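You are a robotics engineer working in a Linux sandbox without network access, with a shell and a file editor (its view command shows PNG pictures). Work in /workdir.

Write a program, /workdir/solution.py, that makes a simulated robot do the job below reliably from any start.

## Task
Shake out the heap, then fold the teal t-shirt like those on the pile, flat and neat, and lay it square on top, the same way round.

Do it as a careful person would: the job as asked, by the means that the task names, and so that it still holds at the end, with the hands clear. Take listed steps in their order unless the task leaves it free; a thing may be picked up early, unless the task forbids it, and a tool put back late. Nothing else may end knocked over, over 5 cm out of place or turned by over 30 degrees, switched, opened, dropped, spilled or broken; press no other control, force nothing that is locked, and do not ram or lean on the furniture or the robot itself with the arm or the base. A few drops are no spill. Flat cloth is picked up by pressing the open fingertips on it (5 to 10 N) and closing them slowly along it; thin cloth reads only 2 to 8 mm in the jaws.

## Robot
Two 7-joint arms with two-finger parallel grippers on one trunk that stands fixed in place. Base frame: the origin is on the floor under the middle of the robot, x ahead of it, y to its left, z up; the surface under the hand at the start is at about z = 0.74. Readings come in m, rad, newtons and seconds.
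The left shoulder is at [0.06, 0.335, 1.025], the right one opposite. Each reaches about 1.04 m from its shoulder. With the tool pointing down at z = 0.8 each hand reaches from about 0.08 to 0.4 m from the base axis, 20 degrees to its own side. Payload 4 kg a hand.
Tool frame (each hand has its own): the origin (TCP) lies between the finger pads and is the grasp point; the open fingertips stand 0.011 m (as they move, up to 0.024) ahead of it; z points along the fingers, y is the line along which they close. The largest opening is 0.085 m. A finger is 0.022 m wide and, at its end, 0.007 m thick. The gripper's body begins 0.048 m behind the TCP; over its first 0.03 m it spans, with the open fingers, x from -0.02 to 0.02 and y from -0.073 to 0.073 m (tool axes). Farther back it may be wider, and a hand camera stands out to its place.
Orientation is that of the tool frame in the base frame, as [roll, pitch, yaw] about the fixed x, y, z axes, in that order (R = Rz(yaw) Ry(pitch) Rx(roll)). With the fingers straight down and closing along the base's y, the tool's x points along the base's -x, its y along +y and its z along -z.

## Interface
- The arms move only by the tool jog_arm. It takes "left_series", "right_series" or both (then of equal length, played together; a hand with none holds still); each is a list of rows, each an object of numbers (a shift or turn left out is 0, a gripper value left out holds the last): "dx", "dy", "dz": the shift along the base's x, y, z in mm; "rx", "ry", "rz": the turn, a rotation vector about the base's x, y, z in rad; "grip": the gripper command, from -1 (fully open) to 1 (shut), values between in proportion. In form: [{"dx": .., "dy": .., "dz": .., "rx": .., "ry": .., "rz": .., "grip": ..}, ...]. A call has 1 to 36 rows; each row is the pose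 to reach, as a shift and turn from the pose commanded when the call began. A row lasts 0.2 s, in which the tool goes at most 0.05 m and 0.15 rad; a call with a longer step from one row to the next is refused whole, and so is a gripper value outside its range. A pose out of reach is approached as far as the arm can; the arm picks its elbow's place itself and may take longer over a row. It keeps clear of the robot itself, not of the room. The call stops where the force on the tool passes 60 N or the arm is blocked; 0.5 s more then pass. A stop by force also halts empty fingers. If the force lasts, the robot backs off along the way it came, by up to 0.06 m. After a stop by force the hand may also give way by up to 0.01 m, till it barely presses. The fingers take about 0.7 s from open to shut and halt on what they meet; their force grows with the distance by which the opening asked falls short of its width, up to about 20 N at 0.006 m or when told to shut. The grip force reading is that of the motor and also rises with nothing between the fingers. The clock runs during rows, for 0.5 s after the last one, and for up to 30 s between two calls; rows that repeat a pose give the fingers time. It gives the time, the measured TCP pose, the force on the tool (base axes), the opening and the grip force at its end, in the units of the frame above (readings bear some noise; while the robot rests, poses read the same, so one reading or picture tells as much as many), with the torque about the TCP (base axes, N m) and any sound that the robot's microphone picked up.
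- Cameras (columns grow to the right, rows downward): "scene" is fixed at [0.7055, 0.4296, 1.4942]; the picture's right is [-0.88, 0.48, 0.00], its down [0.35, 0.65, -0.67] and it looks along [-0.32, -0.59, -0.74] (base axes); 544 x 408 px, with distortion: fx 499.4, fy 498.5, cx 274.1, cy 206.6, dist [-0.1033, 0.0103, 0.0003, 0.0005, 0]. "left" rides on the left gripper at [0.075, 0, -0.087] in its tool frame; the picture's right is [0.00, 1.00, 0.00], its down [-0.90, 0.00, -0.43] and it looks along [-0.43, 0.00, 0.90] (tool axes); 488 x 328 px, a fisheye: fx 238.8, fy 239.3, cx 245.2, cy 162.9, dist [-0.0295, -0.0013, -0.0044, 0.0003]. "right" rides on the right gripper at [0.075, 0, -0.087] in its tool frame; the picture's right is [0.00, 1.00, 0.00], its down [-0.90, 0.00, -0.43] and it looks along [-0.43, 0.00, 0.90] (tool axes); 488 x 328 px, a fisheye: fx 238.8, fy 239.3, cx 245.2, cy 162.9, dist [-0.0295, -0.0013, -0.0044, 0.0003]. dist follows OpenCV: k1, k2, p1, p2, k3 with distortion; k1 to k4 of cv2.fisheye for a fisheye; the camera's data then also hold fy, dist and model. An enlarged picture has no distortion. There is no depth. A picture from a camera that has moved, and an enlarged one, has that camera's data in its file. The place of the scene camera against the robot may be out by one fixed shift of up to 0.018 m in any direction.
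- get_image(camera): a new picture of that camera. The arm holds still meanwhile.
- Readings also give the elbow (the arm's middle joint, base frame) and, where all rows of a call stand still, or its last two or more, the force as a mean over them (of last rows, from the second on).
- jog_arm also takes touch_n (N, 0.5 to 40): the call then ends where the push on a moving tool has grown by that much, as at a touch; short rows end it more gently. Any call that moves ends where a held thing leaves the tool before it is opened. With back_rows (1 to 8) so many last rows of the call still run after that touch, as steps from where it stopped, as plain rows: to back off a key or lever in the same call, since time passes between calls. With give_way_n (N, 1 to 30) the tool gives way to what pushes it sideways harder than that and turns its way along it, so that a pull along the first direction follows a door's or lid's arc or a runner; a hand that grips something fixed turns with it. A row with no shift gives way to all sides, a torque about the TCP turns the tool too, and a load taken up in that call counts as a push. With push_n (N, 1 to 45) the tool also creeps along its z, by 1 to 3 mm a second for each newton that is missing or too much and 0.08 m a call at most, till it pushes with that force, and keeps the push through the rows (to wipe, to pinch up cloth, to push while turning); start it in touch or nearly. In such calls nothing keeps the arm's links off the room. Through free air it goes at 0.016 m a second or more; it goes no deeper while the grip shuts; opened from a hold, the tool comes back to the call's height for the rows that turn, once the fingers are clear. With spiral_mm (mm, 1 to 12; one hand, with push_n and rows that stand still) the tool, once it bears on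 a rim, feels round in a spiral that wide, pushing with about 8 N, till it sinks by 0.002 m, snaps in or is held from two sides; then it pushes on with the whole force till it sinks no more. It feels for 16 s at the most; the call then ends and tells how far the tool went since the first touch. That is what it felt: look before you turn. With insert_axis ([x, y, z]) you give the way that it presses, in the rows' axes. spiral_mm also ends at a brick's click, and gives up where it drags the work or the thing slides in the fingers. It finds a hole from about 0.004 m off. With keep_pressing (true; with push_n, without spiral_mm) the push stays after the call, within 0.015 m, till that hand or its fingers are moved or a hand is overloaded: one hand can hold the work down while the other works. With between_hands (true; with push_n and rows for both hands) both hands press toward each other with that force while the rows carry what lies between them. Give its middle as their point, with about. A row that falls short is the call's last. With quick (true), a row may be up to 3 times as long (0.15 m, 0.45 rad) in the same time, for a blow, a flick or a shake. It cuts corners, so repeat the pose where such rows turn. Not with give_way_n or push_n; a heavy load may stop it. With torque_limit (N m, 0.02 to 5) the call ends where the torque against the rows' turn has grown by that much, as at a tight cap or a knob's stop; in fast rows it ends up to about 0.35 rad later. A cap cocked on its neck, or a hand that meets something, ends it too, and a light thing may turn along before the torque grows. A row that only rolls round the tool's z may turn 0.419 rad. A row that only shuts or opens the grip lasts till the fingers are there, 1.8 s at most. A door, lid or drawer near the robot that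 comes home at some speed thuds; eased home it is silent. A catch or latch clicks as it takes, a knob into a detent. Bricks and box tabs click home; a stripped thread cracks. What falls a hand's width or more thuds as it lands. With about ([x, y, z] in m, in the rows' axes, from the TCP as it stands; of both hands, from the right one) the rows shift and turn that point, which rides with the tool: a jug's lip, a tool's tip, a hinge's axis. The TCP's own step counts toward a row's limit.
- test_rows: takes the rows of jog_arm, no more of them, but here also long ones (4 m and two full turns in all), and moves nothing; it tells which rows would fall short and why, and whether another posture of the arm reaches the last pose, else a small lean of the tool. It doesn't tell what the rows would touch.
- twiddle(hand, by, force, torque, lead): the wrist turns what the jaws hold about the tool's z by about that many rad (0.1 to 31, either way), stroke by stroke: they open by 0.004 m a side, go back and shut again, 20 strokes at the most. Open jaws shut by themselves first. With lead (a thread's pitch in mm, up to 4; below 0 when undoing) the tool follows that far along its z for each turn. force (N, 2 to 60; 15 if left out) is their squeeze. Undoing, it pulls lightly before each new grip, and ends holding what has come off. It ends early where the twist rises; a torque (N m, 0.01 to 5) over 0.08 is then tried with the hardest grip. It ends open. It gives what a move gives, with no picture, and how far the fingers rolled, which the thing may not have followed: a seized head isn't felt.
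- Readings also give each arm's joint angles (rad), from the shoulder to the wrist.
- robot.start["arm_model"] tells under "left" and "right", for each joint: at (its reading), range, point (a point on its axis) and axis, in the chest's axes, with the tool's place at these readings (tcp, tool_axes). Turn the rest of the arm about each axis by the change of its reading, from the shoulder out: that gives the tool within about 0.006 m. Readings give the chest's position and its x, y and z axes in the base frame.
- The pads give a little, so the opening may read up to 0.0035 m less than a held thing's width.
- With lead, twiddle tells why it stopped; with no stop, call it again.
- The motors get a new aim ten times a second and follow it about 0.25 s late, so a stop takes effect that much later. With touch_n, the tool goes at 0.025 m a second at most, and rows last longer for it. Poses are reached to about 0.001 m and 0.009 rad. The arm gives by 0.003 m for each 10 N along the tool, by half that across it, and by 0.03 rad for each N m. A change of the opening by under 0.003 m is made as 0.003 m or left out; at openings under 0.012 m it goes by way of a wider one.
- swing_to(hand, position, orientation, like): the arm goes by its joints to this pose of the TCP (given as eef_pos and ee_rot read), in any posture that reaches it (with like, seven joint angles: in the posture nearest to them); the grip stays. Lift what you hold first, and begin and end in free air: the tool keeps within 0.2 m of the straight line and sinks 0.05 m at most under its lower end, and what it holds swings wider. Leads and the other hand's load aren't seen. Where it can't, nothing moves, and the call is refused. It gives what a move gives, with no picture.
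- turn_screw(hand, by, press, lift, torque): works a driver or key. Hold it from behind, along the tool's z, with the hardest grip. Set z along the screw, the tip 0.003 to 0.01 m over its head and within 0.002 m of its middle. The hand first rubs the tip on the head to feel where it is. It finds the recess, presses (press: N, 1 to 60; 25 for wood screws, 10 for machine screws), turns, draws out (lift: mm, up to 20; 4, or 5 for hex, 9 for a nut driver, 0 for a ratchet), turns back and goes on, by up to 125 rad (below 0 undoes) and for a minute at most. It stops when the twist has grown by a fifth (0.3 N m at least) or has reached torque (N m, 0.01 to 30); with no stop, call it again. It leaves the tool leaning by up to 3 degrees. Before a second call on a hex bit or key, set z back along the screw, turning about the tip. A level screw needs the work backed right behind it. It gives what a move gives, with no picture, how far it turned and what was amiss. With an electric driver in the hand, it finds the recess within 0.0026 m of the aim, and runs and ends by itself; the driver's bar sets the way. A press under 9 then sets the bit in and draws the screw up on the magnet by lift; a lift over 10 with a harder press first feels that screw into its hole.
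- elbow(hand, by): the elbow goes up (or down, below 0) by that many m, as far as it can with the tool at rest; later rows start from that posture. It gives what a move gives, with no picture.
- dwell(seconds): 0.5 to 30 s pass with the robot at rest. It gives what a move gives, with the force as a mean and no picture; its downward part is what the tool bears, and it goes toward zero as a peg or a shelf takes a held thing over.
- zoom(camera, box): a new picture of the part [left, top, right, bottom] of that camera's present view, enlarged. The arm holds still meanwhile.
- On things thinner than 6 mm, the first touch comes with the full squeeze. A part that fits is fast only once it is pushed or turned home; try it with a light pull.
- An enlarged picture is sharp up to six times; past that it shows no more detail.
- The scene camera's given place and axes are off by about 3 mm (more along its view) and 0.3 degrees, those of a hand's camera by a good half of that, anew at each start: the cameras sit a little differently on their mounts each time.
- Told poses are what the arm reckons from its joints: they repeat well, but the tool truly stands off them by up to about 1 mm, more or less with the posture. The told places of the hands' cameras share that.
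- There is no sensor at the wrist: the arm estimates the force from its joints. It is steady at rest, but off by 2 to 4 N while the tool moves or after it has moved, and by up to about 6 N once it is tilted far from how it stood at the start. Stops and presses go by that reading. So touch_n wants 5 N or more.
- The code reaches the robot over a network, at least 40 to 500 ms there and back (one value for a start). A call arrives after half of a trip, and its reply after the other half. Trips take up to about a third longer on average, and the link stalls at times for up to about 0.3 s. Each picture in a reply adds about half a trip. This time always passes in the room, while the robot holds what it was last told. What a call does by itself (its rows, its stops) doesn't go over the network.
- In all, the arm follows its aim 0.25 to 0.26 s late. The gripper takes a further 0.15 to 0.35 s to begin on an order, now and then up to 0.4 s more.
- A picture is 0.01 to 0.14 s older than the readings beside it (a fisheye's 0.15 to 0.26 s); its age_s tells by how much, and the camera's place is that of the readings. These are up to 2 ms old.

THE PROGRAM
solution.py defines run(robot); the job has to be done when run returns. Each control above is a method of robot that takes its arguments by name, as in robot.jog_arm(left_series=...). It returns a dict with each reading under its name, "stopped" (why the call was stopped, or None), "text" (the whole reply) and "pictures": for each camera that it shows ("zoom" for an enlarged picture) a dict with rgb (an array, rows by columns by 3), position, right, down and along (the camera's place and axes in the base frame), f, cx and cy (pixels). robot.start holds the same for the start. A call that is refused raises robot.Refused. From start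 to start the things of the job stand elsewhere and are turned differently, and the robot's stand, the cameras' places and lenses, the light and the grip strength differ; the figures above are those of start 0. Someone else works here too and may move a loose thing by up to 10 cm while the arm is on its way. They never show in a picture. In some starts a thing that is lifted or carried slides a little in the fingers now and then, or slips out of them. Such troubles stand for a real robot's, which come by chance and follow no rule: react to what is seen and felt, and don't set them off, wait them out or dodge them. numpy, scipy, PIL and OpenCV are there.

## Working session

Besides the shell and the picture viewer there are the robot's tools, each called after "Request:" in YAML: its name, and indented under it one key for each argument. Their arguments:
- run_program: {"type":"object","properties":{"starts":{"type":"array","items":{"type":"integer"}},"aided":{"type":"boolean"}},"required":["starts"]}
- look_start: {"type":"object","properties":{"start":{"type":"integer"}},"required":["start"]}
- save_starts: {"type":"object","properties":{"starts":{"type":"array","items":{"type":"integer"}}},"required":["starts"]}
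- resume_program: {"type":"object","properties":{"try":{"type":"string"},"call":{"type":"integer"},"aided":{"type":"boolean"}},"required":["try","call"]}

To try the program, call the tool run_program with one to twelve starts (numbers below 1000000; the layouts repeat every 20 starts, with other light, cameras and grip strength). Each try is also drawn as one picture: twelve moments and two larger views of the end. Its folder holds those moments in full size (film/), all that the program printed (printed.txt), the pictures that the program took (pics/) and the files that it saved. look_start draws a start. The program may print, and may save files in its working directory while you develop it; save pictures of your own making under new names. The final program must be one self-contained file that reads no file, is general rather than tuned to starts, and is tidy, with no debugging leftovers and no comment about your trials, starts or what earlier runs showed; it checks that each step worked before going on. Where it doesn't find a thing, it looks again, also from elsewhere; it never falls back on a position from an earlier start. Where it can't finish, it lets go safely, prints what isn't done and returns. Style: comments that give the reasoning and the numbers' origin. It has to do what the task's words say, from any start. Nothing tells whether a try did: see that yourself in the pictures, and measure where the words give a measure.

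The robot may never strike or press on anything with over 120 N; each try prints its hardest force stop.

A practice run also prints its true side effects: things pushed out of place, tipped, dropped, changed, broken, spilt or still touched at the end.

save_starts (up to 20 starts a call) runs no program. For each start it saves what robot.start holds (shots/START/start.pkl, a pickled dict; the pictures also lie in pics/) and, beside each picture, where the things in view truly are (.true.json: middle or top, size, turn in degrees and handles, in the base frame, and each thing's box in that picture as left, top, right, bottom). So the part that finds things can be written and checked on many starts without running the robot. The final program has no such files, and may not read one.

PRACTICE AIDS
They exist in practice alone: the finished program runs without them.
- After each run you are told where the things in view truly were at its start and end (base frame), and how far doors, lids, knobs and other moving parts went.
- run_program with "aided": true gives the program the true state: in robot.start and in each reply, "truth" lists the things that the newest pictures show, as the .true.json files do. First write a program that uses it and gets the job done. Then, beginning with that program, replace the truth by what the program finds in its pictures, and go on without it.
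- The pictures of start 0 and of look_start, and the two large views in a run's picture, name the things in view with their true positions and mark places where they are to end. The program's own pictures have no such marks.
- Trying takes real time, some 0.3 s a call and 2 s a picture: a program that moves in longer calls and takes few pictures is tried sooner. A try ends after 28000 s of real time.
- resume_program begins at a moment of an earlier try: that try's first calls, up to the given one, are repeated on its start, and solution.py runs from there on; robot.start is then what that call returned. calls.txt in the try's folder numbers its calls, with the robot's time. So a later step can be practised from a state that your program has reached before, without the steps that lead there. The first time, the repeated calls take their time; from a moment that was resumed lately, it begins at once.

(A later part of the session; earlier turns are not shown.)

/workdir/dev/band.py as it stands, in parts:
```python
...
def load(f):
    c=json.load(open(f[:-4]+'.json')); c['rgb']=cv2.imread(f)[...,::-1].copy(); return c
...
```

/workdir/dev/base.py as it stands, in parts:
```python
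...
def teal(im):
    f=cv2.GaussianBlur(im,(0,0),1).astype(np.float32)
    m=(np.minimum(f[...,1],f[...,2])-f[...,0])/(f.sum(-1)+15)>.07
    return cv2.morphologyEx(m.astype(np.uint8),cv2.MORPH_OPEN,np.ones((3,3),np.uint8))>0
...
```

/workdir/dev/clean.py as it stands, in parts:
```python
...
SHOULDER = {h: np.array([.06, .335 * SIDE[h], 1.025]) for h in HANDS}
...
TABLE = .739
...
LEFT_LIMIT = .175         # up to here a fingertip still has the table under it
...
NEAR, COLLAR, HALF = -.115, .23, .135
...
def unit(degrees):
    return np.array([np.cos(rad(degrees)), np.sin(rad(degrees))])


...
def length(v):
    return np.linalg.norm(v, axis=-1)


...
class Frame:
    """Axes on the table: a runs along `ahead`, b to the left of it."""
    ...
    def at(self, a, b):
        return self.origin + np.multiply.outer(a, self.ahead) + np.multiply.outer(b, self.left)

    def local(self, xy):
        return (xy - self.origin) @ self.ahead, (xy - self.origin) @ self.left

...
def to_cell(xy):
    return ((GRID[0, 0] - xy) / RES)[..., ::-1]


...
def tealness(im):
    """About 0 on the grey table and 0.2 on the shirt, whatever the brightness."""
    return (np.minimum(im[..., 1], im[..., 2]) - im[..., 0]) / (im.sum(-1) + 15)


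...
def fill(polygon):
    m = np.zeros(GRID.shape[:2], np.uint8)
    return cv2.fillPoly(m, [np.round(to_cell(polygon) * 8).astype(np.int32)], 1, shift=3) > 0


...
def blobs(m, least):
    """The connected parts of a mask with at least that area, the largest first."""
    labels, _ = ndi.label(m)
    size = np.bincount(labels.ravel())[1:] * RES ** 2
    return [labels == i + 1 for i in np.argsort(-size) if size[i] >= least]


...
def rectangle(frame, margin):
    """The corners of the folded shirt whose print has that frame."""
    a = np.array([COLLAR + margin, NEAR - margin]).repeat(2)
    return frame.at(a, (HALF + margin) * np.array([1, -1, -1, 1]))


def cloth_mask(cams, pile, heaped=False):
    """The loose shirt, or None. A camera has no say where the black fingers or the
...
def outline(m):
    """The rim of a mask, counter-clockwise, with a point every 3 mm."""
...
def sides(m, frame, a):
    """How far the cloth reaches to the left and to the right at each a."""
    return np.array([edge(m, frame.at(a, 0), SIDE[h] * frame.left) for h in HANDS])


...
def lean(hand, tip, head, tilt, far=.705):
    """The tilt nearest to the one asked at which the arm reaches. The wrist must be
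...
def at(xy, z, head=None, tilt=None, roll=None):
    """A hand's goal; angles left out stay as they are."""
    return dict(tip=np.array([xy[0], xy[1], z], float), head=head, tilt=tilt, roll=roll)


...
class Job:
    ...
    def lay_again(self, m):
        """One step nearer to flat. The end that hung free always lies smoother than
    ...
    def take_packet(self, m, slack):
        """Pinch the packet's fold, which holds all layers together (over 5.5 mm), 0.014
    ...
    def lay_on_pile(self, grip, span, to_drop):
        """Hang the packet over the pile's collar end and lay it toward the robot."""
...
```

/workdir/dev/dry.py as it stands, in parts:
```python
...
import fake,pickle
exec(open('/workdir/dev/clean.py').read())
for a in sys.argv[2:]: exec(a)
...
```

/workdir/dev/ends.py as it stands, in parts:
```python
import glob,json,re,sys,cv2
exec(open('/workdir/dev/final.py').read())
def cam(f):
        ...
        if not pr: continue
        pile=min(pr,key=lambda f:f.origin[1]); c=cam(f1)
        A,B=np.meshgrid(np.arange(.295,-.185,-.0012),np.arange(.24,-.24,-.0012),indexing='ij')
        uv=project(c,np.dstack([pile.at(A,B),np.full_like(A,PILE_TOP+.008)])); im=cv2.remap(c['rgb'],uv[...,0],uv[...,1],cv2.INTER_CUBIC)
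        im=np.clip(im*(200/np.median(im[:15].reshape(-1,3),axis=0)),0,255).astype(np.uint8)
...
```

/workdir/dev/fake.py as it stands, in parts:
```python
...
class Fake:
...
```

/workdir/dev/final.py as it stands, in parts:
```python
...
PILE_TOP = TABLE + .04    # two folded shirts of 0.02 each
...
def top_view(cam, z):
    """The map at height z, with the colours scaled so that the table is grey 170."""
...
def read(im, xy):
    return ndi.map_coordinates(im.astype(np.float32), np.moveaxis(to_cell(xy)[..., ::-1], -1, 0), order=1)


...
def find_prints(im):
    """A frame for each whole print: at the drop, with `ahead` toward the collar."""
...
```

```bash
cd /workdir; ls runs/028_start202/pics; python3 - <<'P'
import glob,json
for f in sorted(glob.glob('runs/028_start202/pics/*right.json')): print(f[-15:],json.load(open(f))['position'])
P
```

```text
000_left.json
000_left.png
000_right.json
000_right.png
000_scene.json
000_scene.png
006_left.json
006_left.png
007_right.json
007_right.png
010_right.json
010_right.png
016_left.json
016_left.png
025_right.json
025_right.png
041_left.json
041_left.png
042_right.json
042_right.png
058_left.json
058_left.png
059_right.json
059_right.png
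075_left.json
075_left.png
076_right.json
076_right.png
087_left.json
087_left.png
088_right.json
088_right.png
098_left.json
098_left.png
099_right.json
099_right.png
113_left.json
113_left.png
114_right.json
114_right.png
116_right.json
116_right.png
128_right.json
128_right.png
/000_right.json [0.433, -0.1909, 1.1222]
/007_right.json [0.3666, -0.1793, 1.4821]
/010_right.json [0.4206, -0.5502, 1.3301]
/025_right.json [0.3671, -0.1799, 1.4822]
/042_right.json [0.3663, -0.1787, 1.4819]
/059_right.json [0.3669, -0.1794, 1.4823]
/076_right.json [0.3667, -0.1796, 1.4823]
/088_right.json [0.3664, -0.1801, 1.482]
/099_right.json [0.3662, -0.1794, 1.482]
/114_right.json [0.3665, -0.18, 1.4823]
/116_right.json [0.4198, -0.5498, 1.3295]
/128_right.json [0.4215, -0.5567, 1.3303]
```

```bash
cd /workdir; sed -i "s/        if int(f1.split.*continue/        if fs.index(f1)-fs.index(f0)!=1: continue/" dev/ends.py; python3 dev/ends.py 028
```

```text
201 211 pile [ 0.386 -0.647] 10 a -127 248 [138 142 145 148 152 157 158 160] [130 129 128 131 131 132 133 134]
201 428 pile [ 0.386 -0.647] 10 a -129 240 [130 129 129 130 132 133 135 139] [131 129 132 135 135 138 145 144]
202 128 pile [ 0.376 -0.556] -1 a -125 249 [130 132 133 135 139 142 140 139] [131 129 128 130 131 131 133 131]
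203 123 pile [ 0.401 -0.566] 15 a -134 235 [141 142 139 135 134 136 140 137] [131 130 129 129 134 135 139 132]
204 128 pile [ 0.387 -0.541] -2 a -126 242 [130 130 129 129 134 135 137 134] [129 129 128 129 131 131 132 135]
205 195 pile [ 0.388 -0.554] 6 a -118 239 [130 128 130 132 138 141 141 139] [132 134 136 139 139 141 144 140]
206 186 pile [ 0.392 -0.574] -7 a -141 237 [131 130 128 129 131 134 135 137] [129 135 139 142 145 147 132 132]
207 144 pile [ 0.395 -0.496] -1 a -125 238 [131 129 130 131 132 136 137 136] [134 136 137 140 142 139 140 139]
208 322 pile [ 0.375 -0.505] 20 a -116 241 [129 128 128 129 132 133 133 134] [141 147 149 152 154 159 161 164]
208 539 pile [ 0.375 -0.506] 20 a -124 241 [130 128 129 129 132 133 136 139] [140 147 148 152 155 159 160 164]
209 183 pile [ 0.393 -0.53 ] -6 a -126 246 [128 128 134 138 138 138 138 132] [130 130 130 130 132 134 136 132]
210 111 pile [ 0.395 -0.63 ] -6 a -127 246 [130 128 132 138 144 149 151 155] [129 129 126 128 132 132 131 133]
211 169 pile [ 0.379 -0.658] 2 a -120 237 [130 131 131 134 138 143 146 150] [131 133 136 137 139 152 145 137]
211 344 pile [ 0.379 -0.658] 2 a -132 239 [130 129 133 140 144 147 146 136] [131 131 128 129 135 140 146 149]
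212 185 pile [ 0.402 -0.643] -12 a -125 241 [130 130 133 139 148 158 165 169] [131 131 128 130 134 133 133 133]
212 459 pile [ 0.402 -0.643] -12 a -123 243 [130 134 141 149 153 154 160 160] [130 128 128 130 134 133 133 133]
212 590 pile [ 0.401 -0.644] -12 a -127 235 [131 131 131 136 142 148 153 153] [130 130 128 129 132 133 133 132]
```

View /workdir/pics/t.png

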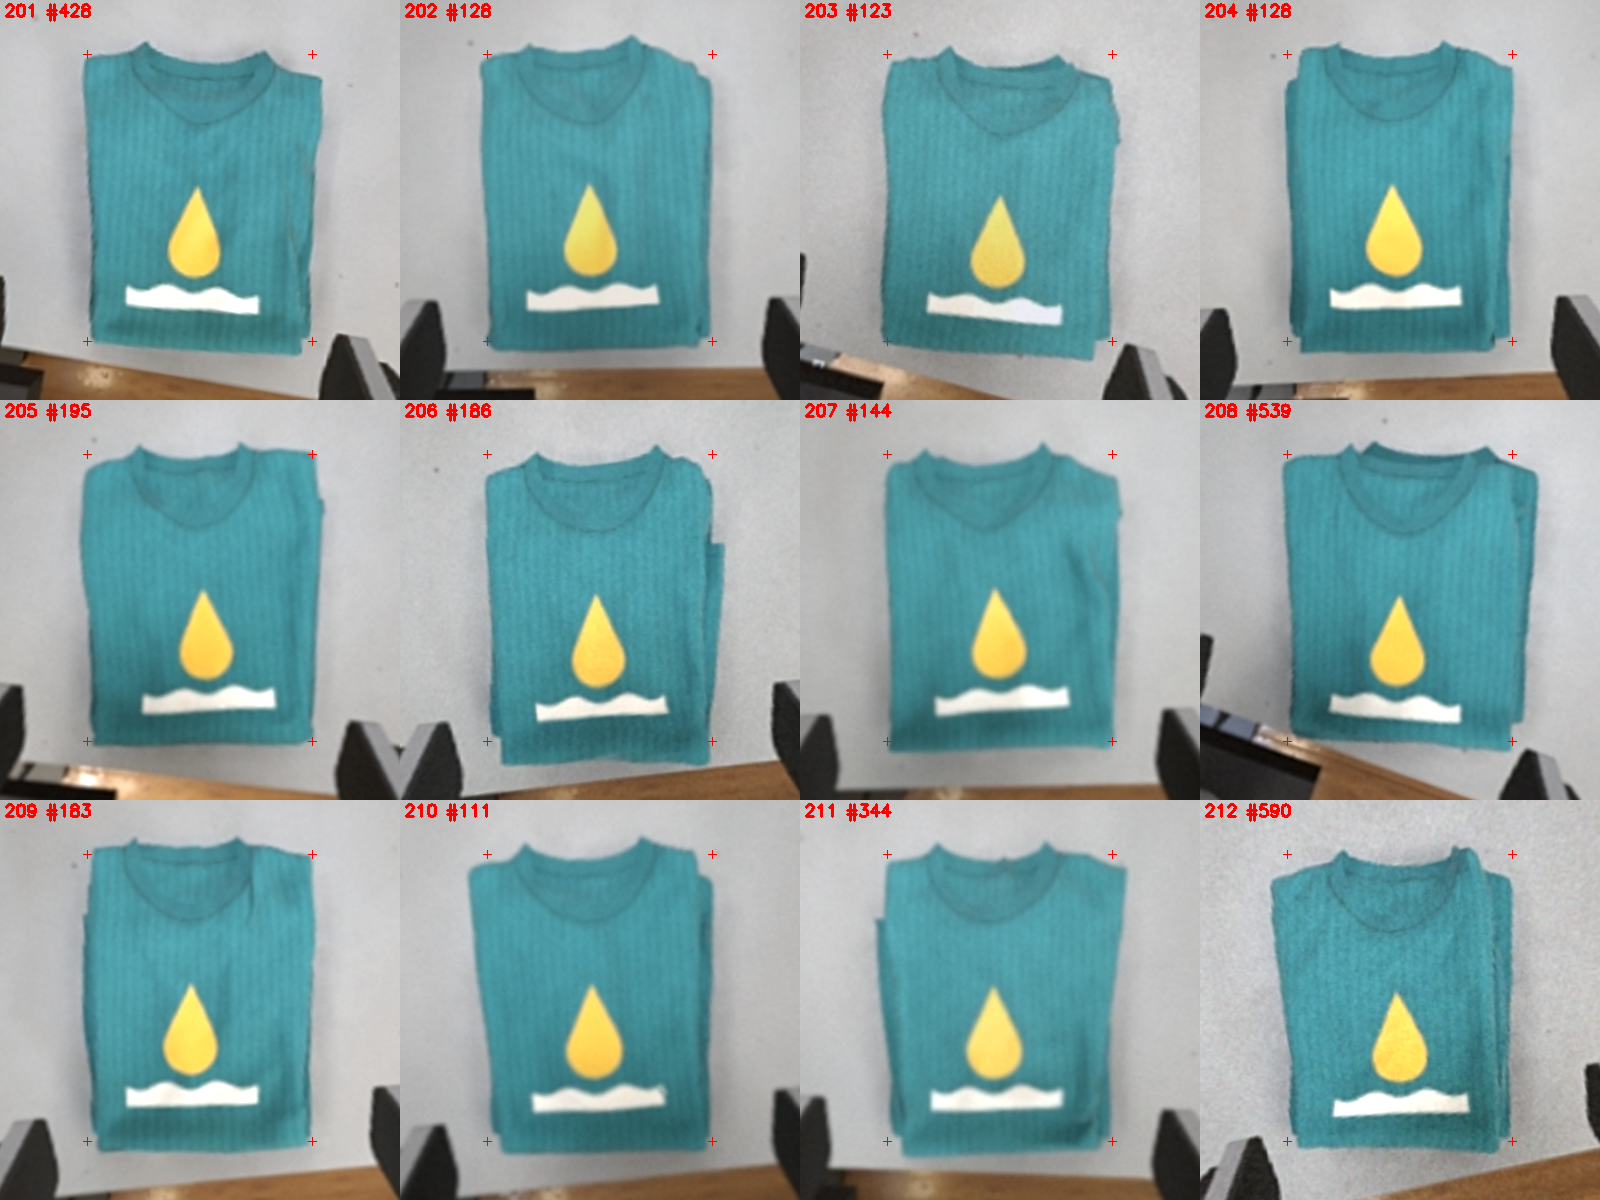

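View /workdir/pics/t2.png

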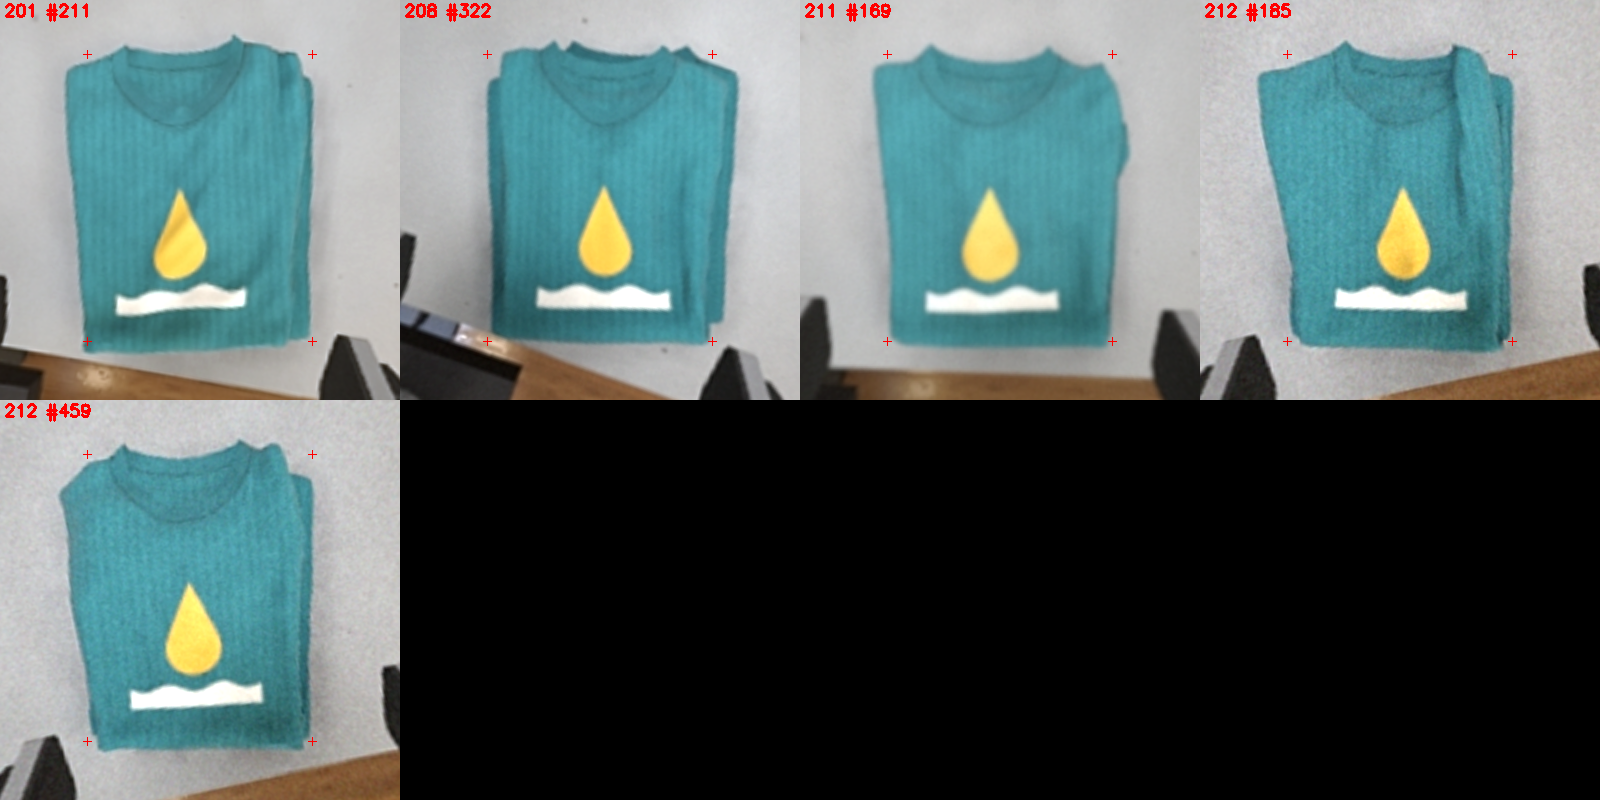

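```bash
cd /workdir; sed -e "s/c=cam(f1)/c=cam(f0)/; s/PILE_TOP+.008/PILE_TOP/g" dev/ends.py > /tmp/bare.py; python3 /tmp/bare.py 028
```

```text
201 211 pile [ 0.386 -0.647] 10 a -117 231 [133 132 131 132 135 136 137 135] [133 132 132 133 135 135 135 136]
201 428 pile [ 0.386 -0.647] 10 a -117 231 [134 131 131 132 135 136 138 135] [133 133 130 133 135 135 135 135]
202 128 pile [ 0.376 -0.556] -1 a -117 229 [132 132 131 131 133 136 136 135] [133 133 130 132 134 135 135 135]
203 123 pile [ 0.401 -0.566] 15 a -116 229 [132 132 129 131 134 136 136 135] [132 132 131 132 134 135 135 135]
204 128 pile [ 0.387 -0.541] -2 a -117 229 [132 132 129 131 134 135 137 136] [133 131 130 131 135 134 134 135]
205 195 pile [ 0.388 -0.554] 6 a -116 228 [133 130 130 130 134 135 136 135] [132 131 130 133 135 133 134 134]
206 186 pile [ 0.392 -0.574] -7 a -117 229 [133 132 130 131 133 136 137 135] [132 131 131 132 135 135 134 136]
207 144 pile [ 0.395 -0.496] -1 a -116 228 [133 131 130 131 134 136 135 136] [132 132 129 132 134 135 134 133]
208 322 pile [ 0.375 -0.505] 20 a -116 244 [131 130 130 131 134 135 136 136] [144 149 151 154 158 162 163 167]
208 539 pile [ 0.375 -0.506] 20 a -116 244 [132 130 131 131 134 135 136 135] [145 151 150 154 157 161 163 166]
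209 183 pile [ 0.393 -0.53 ] -6 a -117 229 [132 132 130 130 134 136 136 136] [132 132 130 132 134 134 134 134]
210 111 pile [ 0.395 -0.63 ] -6 a -116 229 [132 132 130 130 133 135 135 135] [131 132 130 132 134 136 136 135]
211 169 pile [ 0.379 -0.658] 2 a -117 230 [132 133 129 130 134 135 136 136] [133 133 130 133 135 134 135 135]
211 344 pile [ 0.379 -0.658] 2 a -117 230 [132 133 130 130 134 135 137 136] [133 133 130 131 135 134 136 135]
212 185 pile [ 0.402 -0.643] -12 a -117 229 [134 132 130 131 135 136 136 136] [133 133 130 132 134 135 135 135]
212 459 pile [ 0.402 -0.643] -12 a -117 230 [134 132 131 131 135 135 137 136] [133 132 130 132 134 136 135 135]
212 590 pile [ 0.401 -0.644] -12 a -117 229 [133 132 131 131 134 136 136 137] [132 132 130 132 135 135 135 136]
```

View /workdir/pics/t.png

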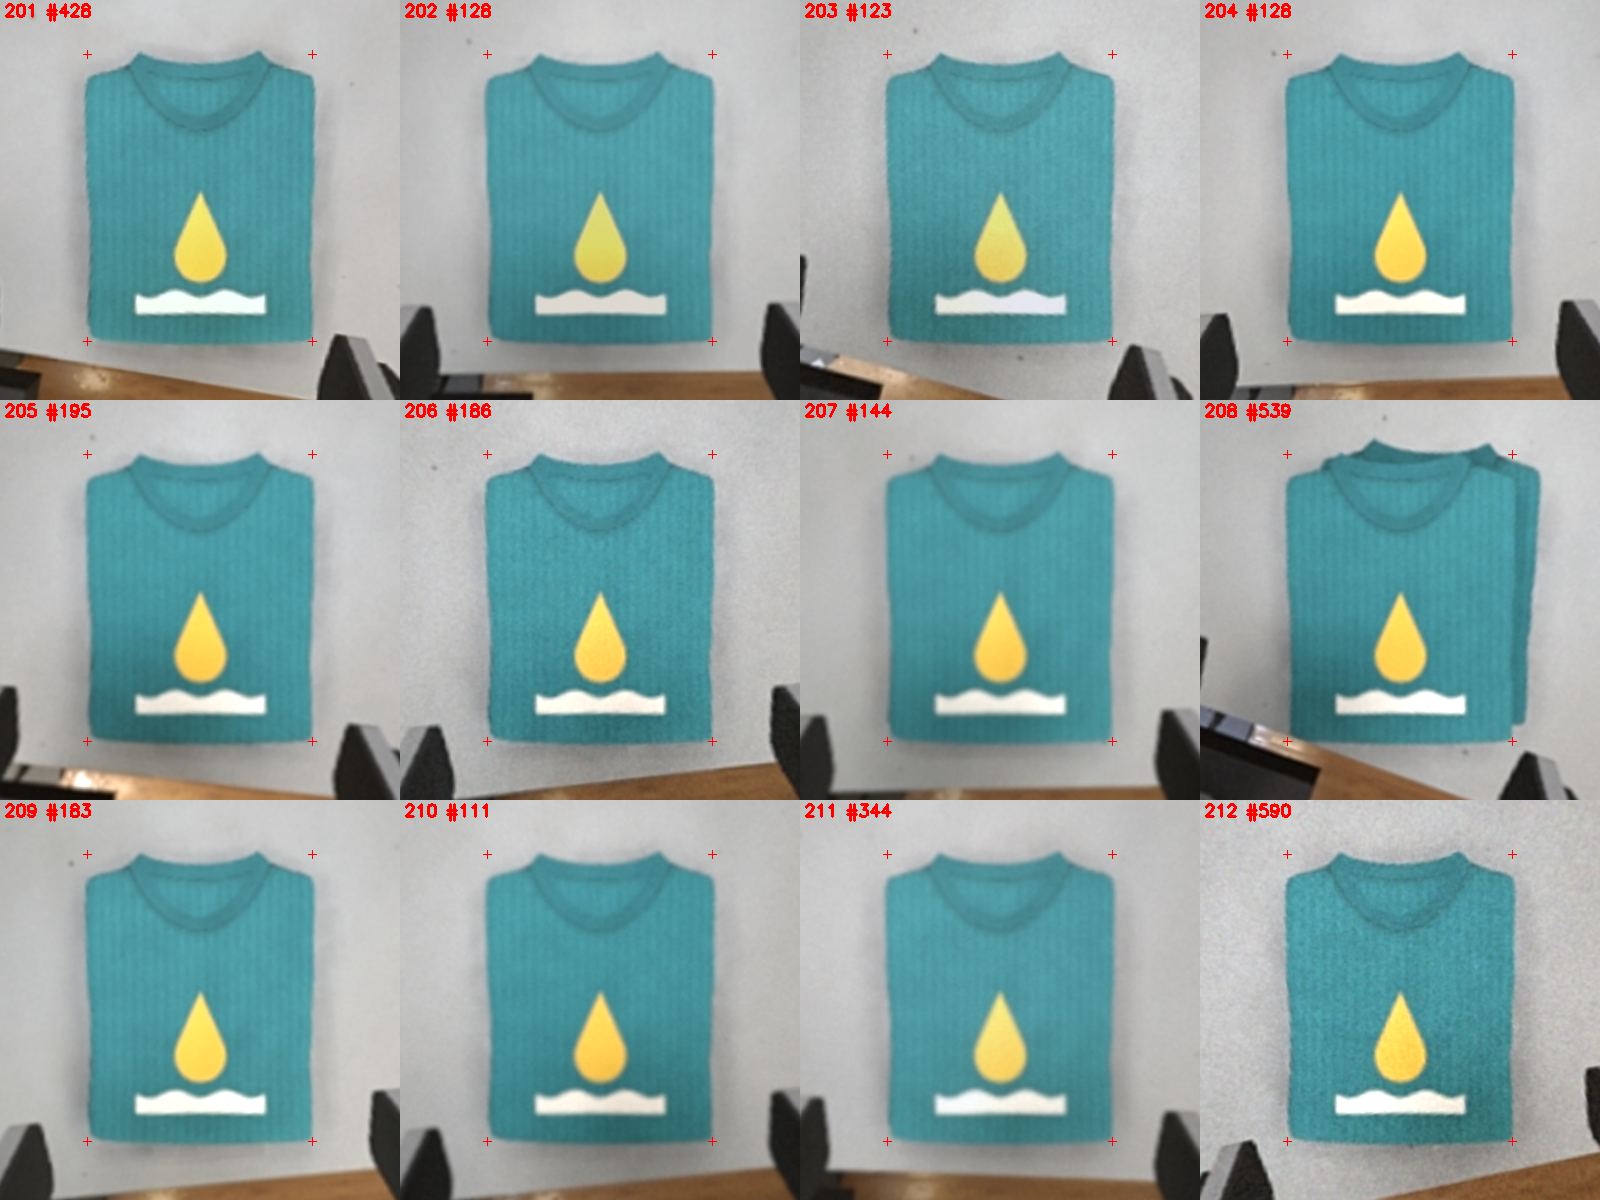

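```bash
cd /workdir; cat > /tmp/hist.py <<'P'
import glob,json,re,sys,cv2
exec(open('/workdir/dev/final.py').read())
def cam(f):
    c=json.load(open(f)); c['rgb']=cv2.imread(f.replace('.json','.png'))[...,::-1].copy(); return c
d='/workdir/runs/028_start208'; ims=[]
for f in sorted(glob.glob(d+'/pics/*right.json'))[1:]:
    c=cam(f); tv=top_view(c,PILE_TOP); pr=[p for p in find_prints(tv) if p.origin[1]<-.4]
    print(f[-14:-11],np.round(c['position'],2),[(p.origin.round(3).tolist(),round(p.yaw)) for p in pr])
    im=np.clip(tv[130:460,150:600],0,255).astype(np.uint8).copy(); cv2.putText(im,f[-14:-11],(4,16),0,.6,(255,0,0),2); ims.append(cv2.resize(im[...,::-1],(400,293)))
ims=ims[:16]
cv2.imwrite('/workdir/pics/t.png',np.vstack([np.hstack(ims[i:i+4]) for i in range(0,len(ims),4)]))
P
python3 /tmp/hist.py | head -30; python3 - <<'P'
import pickle
print(pickle.load(open('/workdir/dev/piles.pkl','rb'))[8])
P
grep -v "jog_arm$\|swing_to$\|get_image$" runs/028_start208/calls.txt | head -20
```

```text
007 [ 0.37 -0.18  1.48] [([0.406, -0.525], 16)]
009 [ 0.45 -0.51  1.33] [([0.407, -0.529], 17)]
025 [ 0.37 -0.18  1.48] [([0.406, -0.524], 17)]
040 [ 0.37 -0.18  1.48] [([0.406, -0.525], 17)]
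056 [ 0.37 -0.18  1.48] [([0.406, -0.525], 16)]
076 [ 0.37 -0.18  1.48] [([0.406, -0.524], 16)]
091 [ 0.37 -0.18  1.48] [([0.406, -0.524], 16)]
106 [ 0.37 -0.18  1.48] [([0.406, -0.525], 17)]
121 [ 0.37 -0.18  1.48] [([0.373, -0.502], 22)]
123 [ 0.41 -0.48  1.33] [([0.374, -0.506], 19)]
135 [ 0.37 -0.18  1.48] [([0.373, -0.501], 22)]
148 [ 0.37 -0.18  1.48] [([0.372, -0.503], 22)]
161 [ 0.37 -0.18  1.48] [([0.372, -0.502], 22)]
175 [ 0.37 -0.18  1.48] [([0.373, -0.502], 22)]
188 [ 0.37 -0.18  1.48] [([0.373, -0.502], 22)]
201 [ 0.37 -0.18  1.48] [([0.373, -0.502], 22)]
216 [ 0.37 -0.18  1.48] [([0.373, -0.502], 22)]
229 [ 0.37 -0.18  1.48] [([0.372, -0.502], 22)]
243 [ 0.37 -0.18  1.48] [([0.373, -0.502], 22)]
256 [ 0.37 -0.18  1.48] [([0.373, -0.502], 22)]
272 [ 0.37 -0.18  1.48] [([0.373, -0.502], 22)]
282 [ 0.37 -0.18  1.48] [([0.372, -0.502], 22)]
291 [ 0.37 -0.18  1.48] [([0.372, -0.502], 22)]
299 [ 0.37 -0.18  1.48] [([0.372, -0.502], 22)]
309 [ 0.37 -0.18  1.48] [([0.373, -0.502], 22)]
312 [ 0.41 -0.48  1.33] [([0.375, -0.505], 20)]
322 [ 0.42 -0.49  1.33] [([0.381, -0.509], 18)]
337 [ 0.37 -0.18  1.48] [([0.373, -0.502], 22)]
350 [ 0.37 -0.18  1.48] [([0.373, -0.502], 22)]
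354 [ 0.37 -0.18  1.48] [([0.372, -0.502], 22)]
(array([ 0.41007306, -0.52910685]), array([0.95771322, 0.28772449]))
```

View /workdir/pics/t.png

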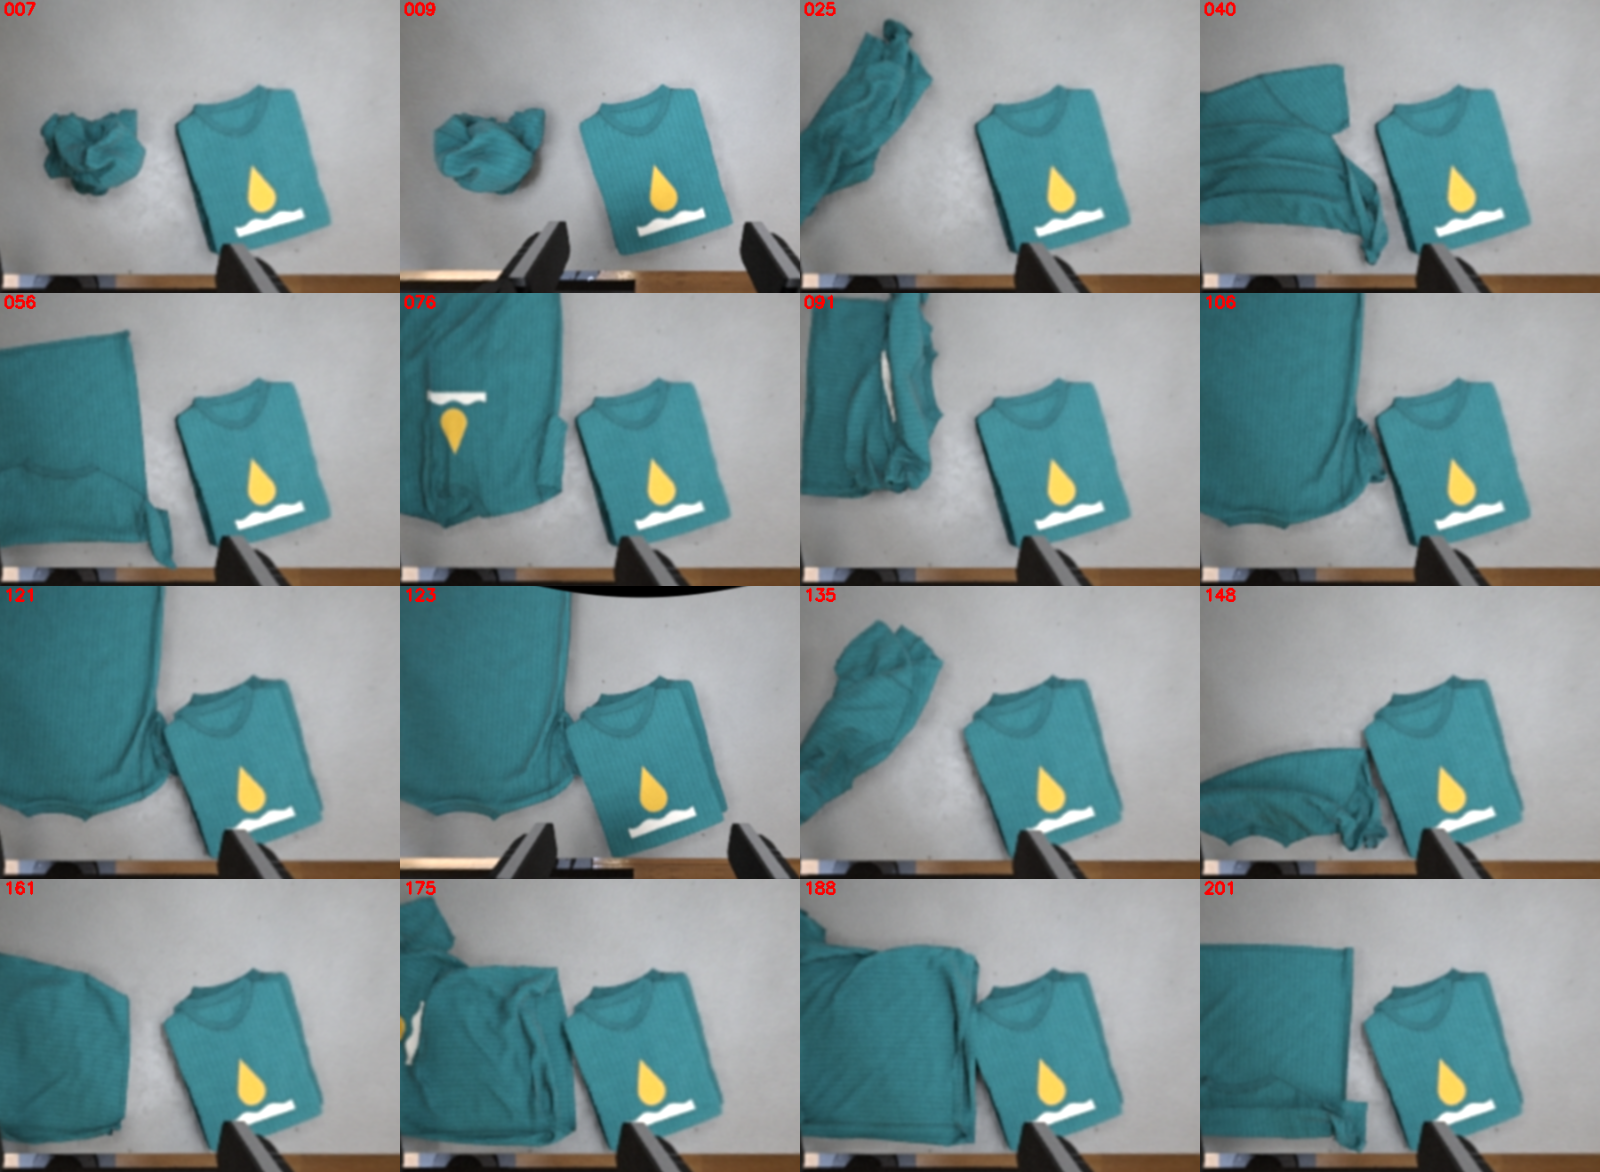

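```bash
cd /workdir; sed -n 78,100p runs/028_start208/calls.txt | tr '\n' ';'; ls runs/028_start208/pics | grep json | sed -n 14,26p | tr '\n' ' '; cat > /tmp/rep.py <<'P'
import glob,json,re,sys,cv2
sys.path.insert(0,'/workdir/dev')
import fake
exec(open('/workdir/dev/clean.py').read())
def cam(f):
    c=json.load(open(f)); c['rgb']=cv2.imread(f.replace('.json','.png'))[...,::-1].copy(); return c
d='/workdir/runs/028_start208/pics/'
j=Job(fake.Fake()); j.pile=min(find_prints(top_view(cam(d+'009_right.json'),PILE_TOP)),key=lambda f:f.origin[1])
j.middle=np.clip((LEFT_LIMIT + .015 + rectangle(j.pile, 0)[:, 1].max()) / 2, -.13, -.06)
j.cams=[cam(d+'105_left.json'),cam(d+'106_right.json')]; m=cloth_mask(j.cams,j.pile); j.hem_far=True
im=np.clip(top_view(j.cams[1],TABLE+.004),0,255).astype(np.uint8).copy()
cv2.polylines(im,[to_cell(outline(m)).round().astype(np.int32)],True,(255,0,255)); cv2.polylines(im,[to_cell(rectangle(j.pile,0)).round().astype(np.int32)],True,(255,0,0))
def pinch(spots,*a,**k):
    for h,s in spots.items():
        print(h,s,j.pile.local(s['tip'][:2]),lean(h,s['tip'],s['head'],s['tilt']))
        for w in .02,-.02: 
            p=s['tip'][:2]+w*unit(s['head']+90); print(j.pile.local(p)); cv2.circle(im,tuple(to_cell(p).round().astype(int).tolist()),3,(255,255,0),-1)
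    raise SystemExit
j.arms.pinch=pinch
try: j.lay_again(m)
finally: cv2.imwrite('/workdir/pics/t.png',cv2.resize(im[150:480,100:560,::-1],None,fx=2,fy=2))
print(j.middle)
P
python3 /tmp/rep.py
```

```text
78 327.9 s swing_to;79 328.0 s get_image;80 328.2 s get_image;81 332.4 s swing_to;82 337.1 s swing_to;83 359.2 s jog_arm;84 370.9 s jog_arm;85 374.3 s jog_arm;86 375.7 s jog_arm;87 377.8 s jog_arm;88 378.8 s jog_arm;89 382.5 s swing_to;90 386.9 s swing_to;91 387.1 s get_image;92 387.3 s get_image;93 392.0 s swing_to;94 392.2 s get_image;95 398.6 s swing_to;96 402.7 s jog_arm;97 412.3 s jog_arm;98 412.5 s get_image;99 416.4 s swing_to;100 421.4 s jog_arm;076_right.json 090_left.json 091_right.json 105_left.json 106_right.json 120_left.json 121_right.json 123_right.json 128_left.json 135_right.json 147_left.json 148_right.json 160_left.json left {'tip': array([0.41724712, 0.16157271, 0.739     ]), 'head': np.float64(-38.71897279212895), 'tilt': 0, 'roll': None, 'deeper': array([ 0.01560447, -0.01251002,  0.        ])} (np.float64(0.2058087450295524), np.float64(0.6593026887550237)) 0.0
(np.float64(0.22224002141154897), np.float64(0.6707050199402877))
(np.float64(0.18937746864755584), np.float64(0.6479003575697598))
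right {'tip': array([ 0.42806036, -0.34211516,  0.739     ]), 'head': np.float64(57.02164946968742), 'tilt': 0, 'roll': None, 'deeper': array([0.00959739, 0.0175468 , 0.        ])} (np.float64(0.0729292876049945), np.float64(0.17333823854134442)) 0.0
(np.float64(0.05994059832395827), np.float64(0.18854658989054382))
(np.float64(0.08591797688603073), np.float64(0.15812988719214505))
```

View /workdir/pics/t.png

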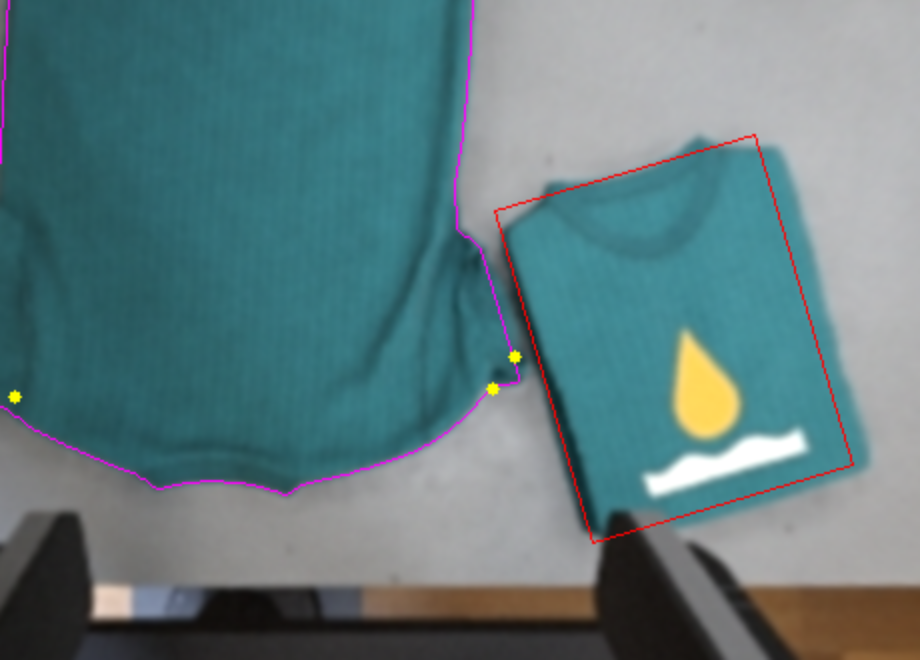

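```bash
cd /workdir; cat > /tmp/skew.py <<'P'
import glob,json,re,sys,cv2,pickle
sys.path.insert(0,'/workdir/dev')
import fake
exec(open('/workdir/dev/clean.py').read())
def cam(f):
    c=json.load(open(f)); c['rgb']=cv2.imread(f.replace('.json','.png'))[...,::-1].copy(); return c
for d in sorted(glob.glob('/workdir/runs/02[578]_*')):
    fs=sorted(glob.glob(d+'/pics/*right.json')); ls=sorted(glob.glob(d+'/pics/*left.json'))
    down=[f for f in fs if json.load(open(f))['position'][1]<-.35 and json.load(open(f))['position'][2]>1.2]
    if not down: continue
    first=min(find_prints(top_view(cam(down[0]),PILE_TOP)),key=lambda f:f.origin[1])
    for f0,f1 in zip(down,down[1:]):
        if fs.index(f1)-fs.index(f0)!=1: continue
        pile=min(find_prints(top_view(cam(f0),PILE_TOP)),key=lambda f:f.origin[1])
        j=Job(fake.Fake()); j.pile=pile; j.find_pile=lambda:0; j.arms.pinch=lambda *a,**k:0
        r=fs[fs.index(f0)-1]; l=[x for x in ls if x<r][-1]; j.cams=[cam(l),cam(r)]
        try: grip,span,td=j.take_packet(cloth_mask(j.cams,pile),.1)
        except Exception as e: print(d[-12:],e); continue
        size=td+COLLAR-.012; goal=Frame(pile.at(NEAR+.023-.7*(td+NEAR),0),unit(pile.yaw+1.5))
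        ex=length(np.r_[goal.at(size+.012,span/2),PILE_TOP+.018+size]-SHOULDER[L])-1.052
        N=[]; j.note=lambda *a:N.append(a); j.arms.go=j.arms.swing=lambda *a,**k:0; j.clear=lambda:0; j.lay_on_pile(grip,span,td)
        c=cam(f1); teal=tealness(top_view(c,PILE_TOP+.008)); m=blobs(teal>np.median(teal[fill(rectangle(pile,0))])/2,.003)[0]
        s=sides(m,pile,np.linspace(.13,.19,4)).max(1)*1e3; a,b=pile.local(outline(m))
        pr=[p for p in find_prints(top_view(c,PILE_TOP+.025)) if length(p.origin-pile.origin)<.15]
        print(d[-12:],'moved %2.0f'%(1e3*length(pile.origin-first.origin)),'yaw %3.0f'%pile.yaw,'excess %4.0f'%(ex*1e3),'skew28 %2d'%N[0][2],'td %.0f span %.0f'%(td*1e3,span*1e3),'L/R',s.round(),'a %.0f %.0f'%(a.min()*1e3,a.max()*1e3),'print',[np.round(np.array(pile.local(p.origin))*1e3) for p in pr])
P=pickle.load(open('/workdir/dev/piles.pkl','rb'))
out=[]
for s in range(20):
    pile=Frame(*P[s]); goal=Frame(pile.at(NEAR+.023,0),unit(pile.yaw+1.5)); out.append((s,round(1e3*(length(np.r_[goal.at(.347,.085),PILE_TOP+.353]-SHOULDER[L])-1.052))))
print(out)
P
python3 /tmp/skew.py
```

```text
025_start102 moved  1 yaw  -0 excess  -72 skew28  0 td 111 span 181 L/R [152. 147.] a -131 231 print [array([-6., -4.])]
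025_start102 moved 12 yaw  -3 excess  -68 skew28  0 td 110 span 195 L/R [174. 146.] a -111 245 print [array([11., -4.])]
025_start102 moved 11 yaw  -3 excess  -56 skew28  0 td 107 span 178 L/R [180. 139.] a -115 238 print [array([12., 13.])]
025_start104 moved  2 yaw  -2 excess  -65 skew28  0 td 116 span 181 L/R [135. 166.] a -136 231 print [array([  1., -12.])]
025_start104 moved 15 yaw  -3 excess  -61 skew28  0 td 115 span 197 L/R [182. 136.] a -125 235 print [array([ 3., 12.])]
025_start104 moved  8 yaw   1 excess  -81 skew28  0 td 113 span 175 L/R [153. 173.] a -121 235 print [array([ 13., -12.])]
/025_start81 moved  0 yaw  10 excess  -30 skew28  0 td 113 span 176 L/R [134. 162.] a -130 231 print [array([ -1., -10.])]
/025_start82 moved  0 yaw  -1 excess  -68 skew28  0 td 107 span 175 L/R [153. 136.] a -133 226 print [array([-5.,  7.])]
/025_start82 moved 13 yaw  -1 excess  -85 skew28  0 td 105 span 195 L/R [138. 154.] a -115 241 print [array([ 7., -4.])]
/025_start82 moved 10 yaw  -5 excess  -54 skew28  0 td 103 span 165 L/R [166. 138.] a -115 240 print [array([9., 7.])]
/025_start83 moved  0 yaw  15 excess -110 skew28  0 td 110 span 165 L/R [136. 158.] a -128 239 print [array([ 0., -3.])]
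/025_start84 moved  1 yaw  -2 excess  -76 skew28  0 td 102 span 193 L/R [142. 156.] a -116 232 print [array([-2., -4.])]
/025_start84 moved  9 yaw  -5 excess  -65 skew28  0 td 103 span 197 L/R [172. 149.] a -109 249 print [array([4., 5.])]
/025_start84 moved 10 yaw  -2 excess  -80 skew28  0 td 98 span 191 L/R [165. 155.] a -105 248 print [array([14., 12.])]
/025_start86 moved  1 yaw  -7 excess  -17 skew28  0 td 112 span 175 L/R [135. 146.] a -123 229 print [array([ 1., 12.])]
/025_start90 moved  0 yaw  -6 excess   29 skew28  9 td 120 span 171 L/R [135. 134.] a -139 230 print [array([-2., -6.])]
/025_start90 moved 10 yaw  -8 excess   36 skew28 11 td 121 span 183 L/R [163. 140.] a -129 237 print [array([3., 1.])]
/025_start90 moved 11 yaw  -8 excess   40 skew28 12 td 116 span 162 L/R [171. 135.] a -126 239 print [array([12., 11.])]
/025_start94 moved  0 yaw   7 excess  -30 skew28  0 td 114 span 157 L/R [134. 159.] a -133 233 print [array([ -2., -10.])]
/025_start94 moved 13 yaw   6 excess  -22 skew28  0 td 115 span 163 L/R [175. 140.] a -118 239 print [array([4., 4.])]
/025_start94 moved 11 yaw   8 excess  -34 skew28  0 td 110 span 149 L/R [157. 167.] a -111 240 print [array([ 15., -14.])]
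/025_start97 moved  0 yaw  10 excess  -22 skew28  0 td 126 span 158 L/R [144. 148.] a -138 233 print [array([ 0., -5.])]
/025_start97 moved  8 yaw  12 excess  -41 skew28  0 td 125 span 179 L/R [156. 162.] a -129 238 print [array([ 8., -3.])]
/025_start97 moved  9 yaw  11 excess  -19 skew28  0 td 124 span 151 L/R [162. 154.] a -129 237 print [array([11., 10.])]
/025_start98 moved  0 yaw  10 excess  -29 skew28  0 td 110 span 163 L/R [133. 138.] a -127 238 print [array([-2., 12.])]
/025_start98 moved 14 yaw  10 excess  -44 skew28  0 td 109 span 175 L/R [130. 165.] a -112 245 print [array([ 8., -1.])]
/025_start98 moved 12 yaw  10 excess  -37 skew28  0 td 107 span 156 L/R [141. 163.] a -112 242 print [array([11., 10.])]
/025_start99 moved  0 yaw   5 excess  -32 skew28  0 td 112 span 180 L/R [140. 158.] a -132 243 print [array([  0., -15.])]
/025_start99 moved 17 yaw   0 excess   -6 skew28  0 td 112 span 196 L/R [183. 128.] a -119 245 print [array([5., 1.])]
/025_start99 moved 17 yaw   2 excess   -3 skew28  0 td 108 span 170 L/R [194. 130.] a -115 242 print [array([11., 11.])]
027_start100 moved  0 yaw   4 excess  -26 skew28  0 td 117 span 169 L/R [135. 145.] a -116 242 print [array([13., -5.])]
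027_start105 moved  0 yaw   6 excess  -90 skew28  0 td 107 span 173 L/R [135. 147.] a -114 244 print [array([9., 2.])]
027_start107 moved  0 yaw  -1 excess  -93 skew28  0 td 117 span 174 L/R [135. 138.] a -123 240 print [array([8., 2.])]
027_start109 moved  1 yaw  -6 excess  -48 skew28  0 td 119 span 157 L/R [142. 138.] a -117 243 print [array([13.,  1.])]
027_start110 moved  0 yaw  -6 excess   39 skew28 11 td 127 span 163 L/R [159. 136.] a -132 250 print [array([13., 12.])]
027_start110 moved  3 yaw  -6 excess   41 skew28 12 td 117 span 159 L/R [151. 130.] a -116 242 print [array([11., 11.])]
027_start111 moved  0 yaw   2 excess   10 skew28  3 td 136 span 177 L/R [146. 150.] a -147 248 print [array([4., 4.])]
027_start111 moved  0 yaw   2 excess   11 skew28  4 td 116 span 165 L/R [135. 141.] a -121 247 print [array([ 8., -6.])]
027_start112 moved  1 yaw -12 excess   62 skew28 18 td 108 span 176 L/R [152. 135.] a -119 249 print [array([12., 13.])]
027_start113 moved  1 yaw  -3 excess  -48 skew28  0 td 94 span 163 L/R [134. 140.] a -114 248 print [array([10., -7.])]
027_start115 moved  0 yaw   9 excess -112 skew28  0 td 109 span 163 L/R [134. 146.] a -116 239 print [array([11.,  2.])]
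027_start116 moved  0 yaw  10 excess  -38 skew28  0 td 123 span 163 L/R [134. 147.] a -128 241 print [array([ 8., -2.])]
027_start132 moved  0 yaw -12 excess   67 skew28 19 td 114 span 181 L/R [173. 135.] a -125 236 print [array([4., 0.])]
027_start152 moved  0 yaw -12 excess   66 skew28 19 td 119 span 185 L/R [166. 134.] a -126 250 print [array([17.,  5.])]
028_start201 moved  0 yaw  10 excess  -30 skew28  0 td 120 span 165 L/R [161. 134.] a -127 248 print [array([ 8., 24.])]
028_start201 moved  0 yaw  10 excess  -32 skew28  0 td 120 span 171 L/R [139. 145.] a -129 240 print [array([8., 6.])]
028_start202 moved  0 yaw  -1 excess  -67 skew28  0 td 117 span 174 L/R [142. 133.] a -125 249 print [array([10., 12.])]
028_start203 moved  1 yaw  15 excess -125 skew28  0 td 116 span 191 L/R [140. 140.] a -134 235 print [array([-3.,  3.])]
028_start204 moved  1 yaw  -2 excess  -58 skew28  0 td 124 span 158 L/R [137. 135.] a -126 242 print [array([11.,  8.])]
028_start205 moved  0 yaw   6 excess  -97 skew28  0 td 107 span 179 L/R [143. 146.] a -118 239 print [array([ 7., -6.])]
028_start206 moved  1 yaw  -7 excess  -11 skew28  0 td 131 span 171 L/R [137. 132.] a -141 237 print [array([-1.,  3.])]
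028_start207 moved  1 yaw  -1 excess -106 skew28  0 td 117 span 186 L/R [137. 142.] a -125 238 print [array([7., 2.])]
028_start208 moved 40 yaw  20 excess -199 skew28  0 td 113 span 169 L/R [135. 164.] a -116 241 print [array([ 9., -5.])]
028_start208 moved 40 yaw  20 excess -207 skew28  0 td 106 span 183 L/R [139. 164.] a -124 241 print [array([-2.,  3.])]
028_start209 moved  0 yaw  -6 excess  -53 skew28  0 td 123 span 171 L/R [138. 136.] a -126 246 print [array([13., 11.])]
028_start210 moved  0 yaw  -6 excess   33 skew28 10 td 121 span 165 L/R [155. 133.] a -127 246 print [array([8., 7.])]
028_start211 moved  0 yaw   2 excess    4 skew28  2 td 109 span 177 L/R [150. 151.] a -120 237 print [array([ 6., 12.])]
028_start211 moved  0 yaw   2 excess   17 skew28  5 td 128 span 158 L/R [146. 149.] a -132 239 print [array([8., 7.])]
028_start212 moved  1 yaw -12 excess   74 skew28 21 td 118 span 163 L/R [169. 135.] a -125 241 print [array([ 8., -4.])]
028_start212 moved  1 yaw -12 excess   73 skew28 20 td 120 span 165 L/R [162. 134.] a -123 243 print [array([12.,  9.])]
028_start212 moved  0 yaw -12 excess   71 skew28 20 td 112 span 165 L/R [153. 133.] a -127 235 print [array([3., 1.])]
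[(0, -27), (1, -28), (2, -70), (3, -112), (4, -59), (5, -99), (6, -24), (7, -105), (8, -145), (9, -55), (10, 31), (11, 10), (12, 75), (13, -47), (14, -33), (15, -114), (16, -50), (17, -29), (18, -28), (19, -24)]
```

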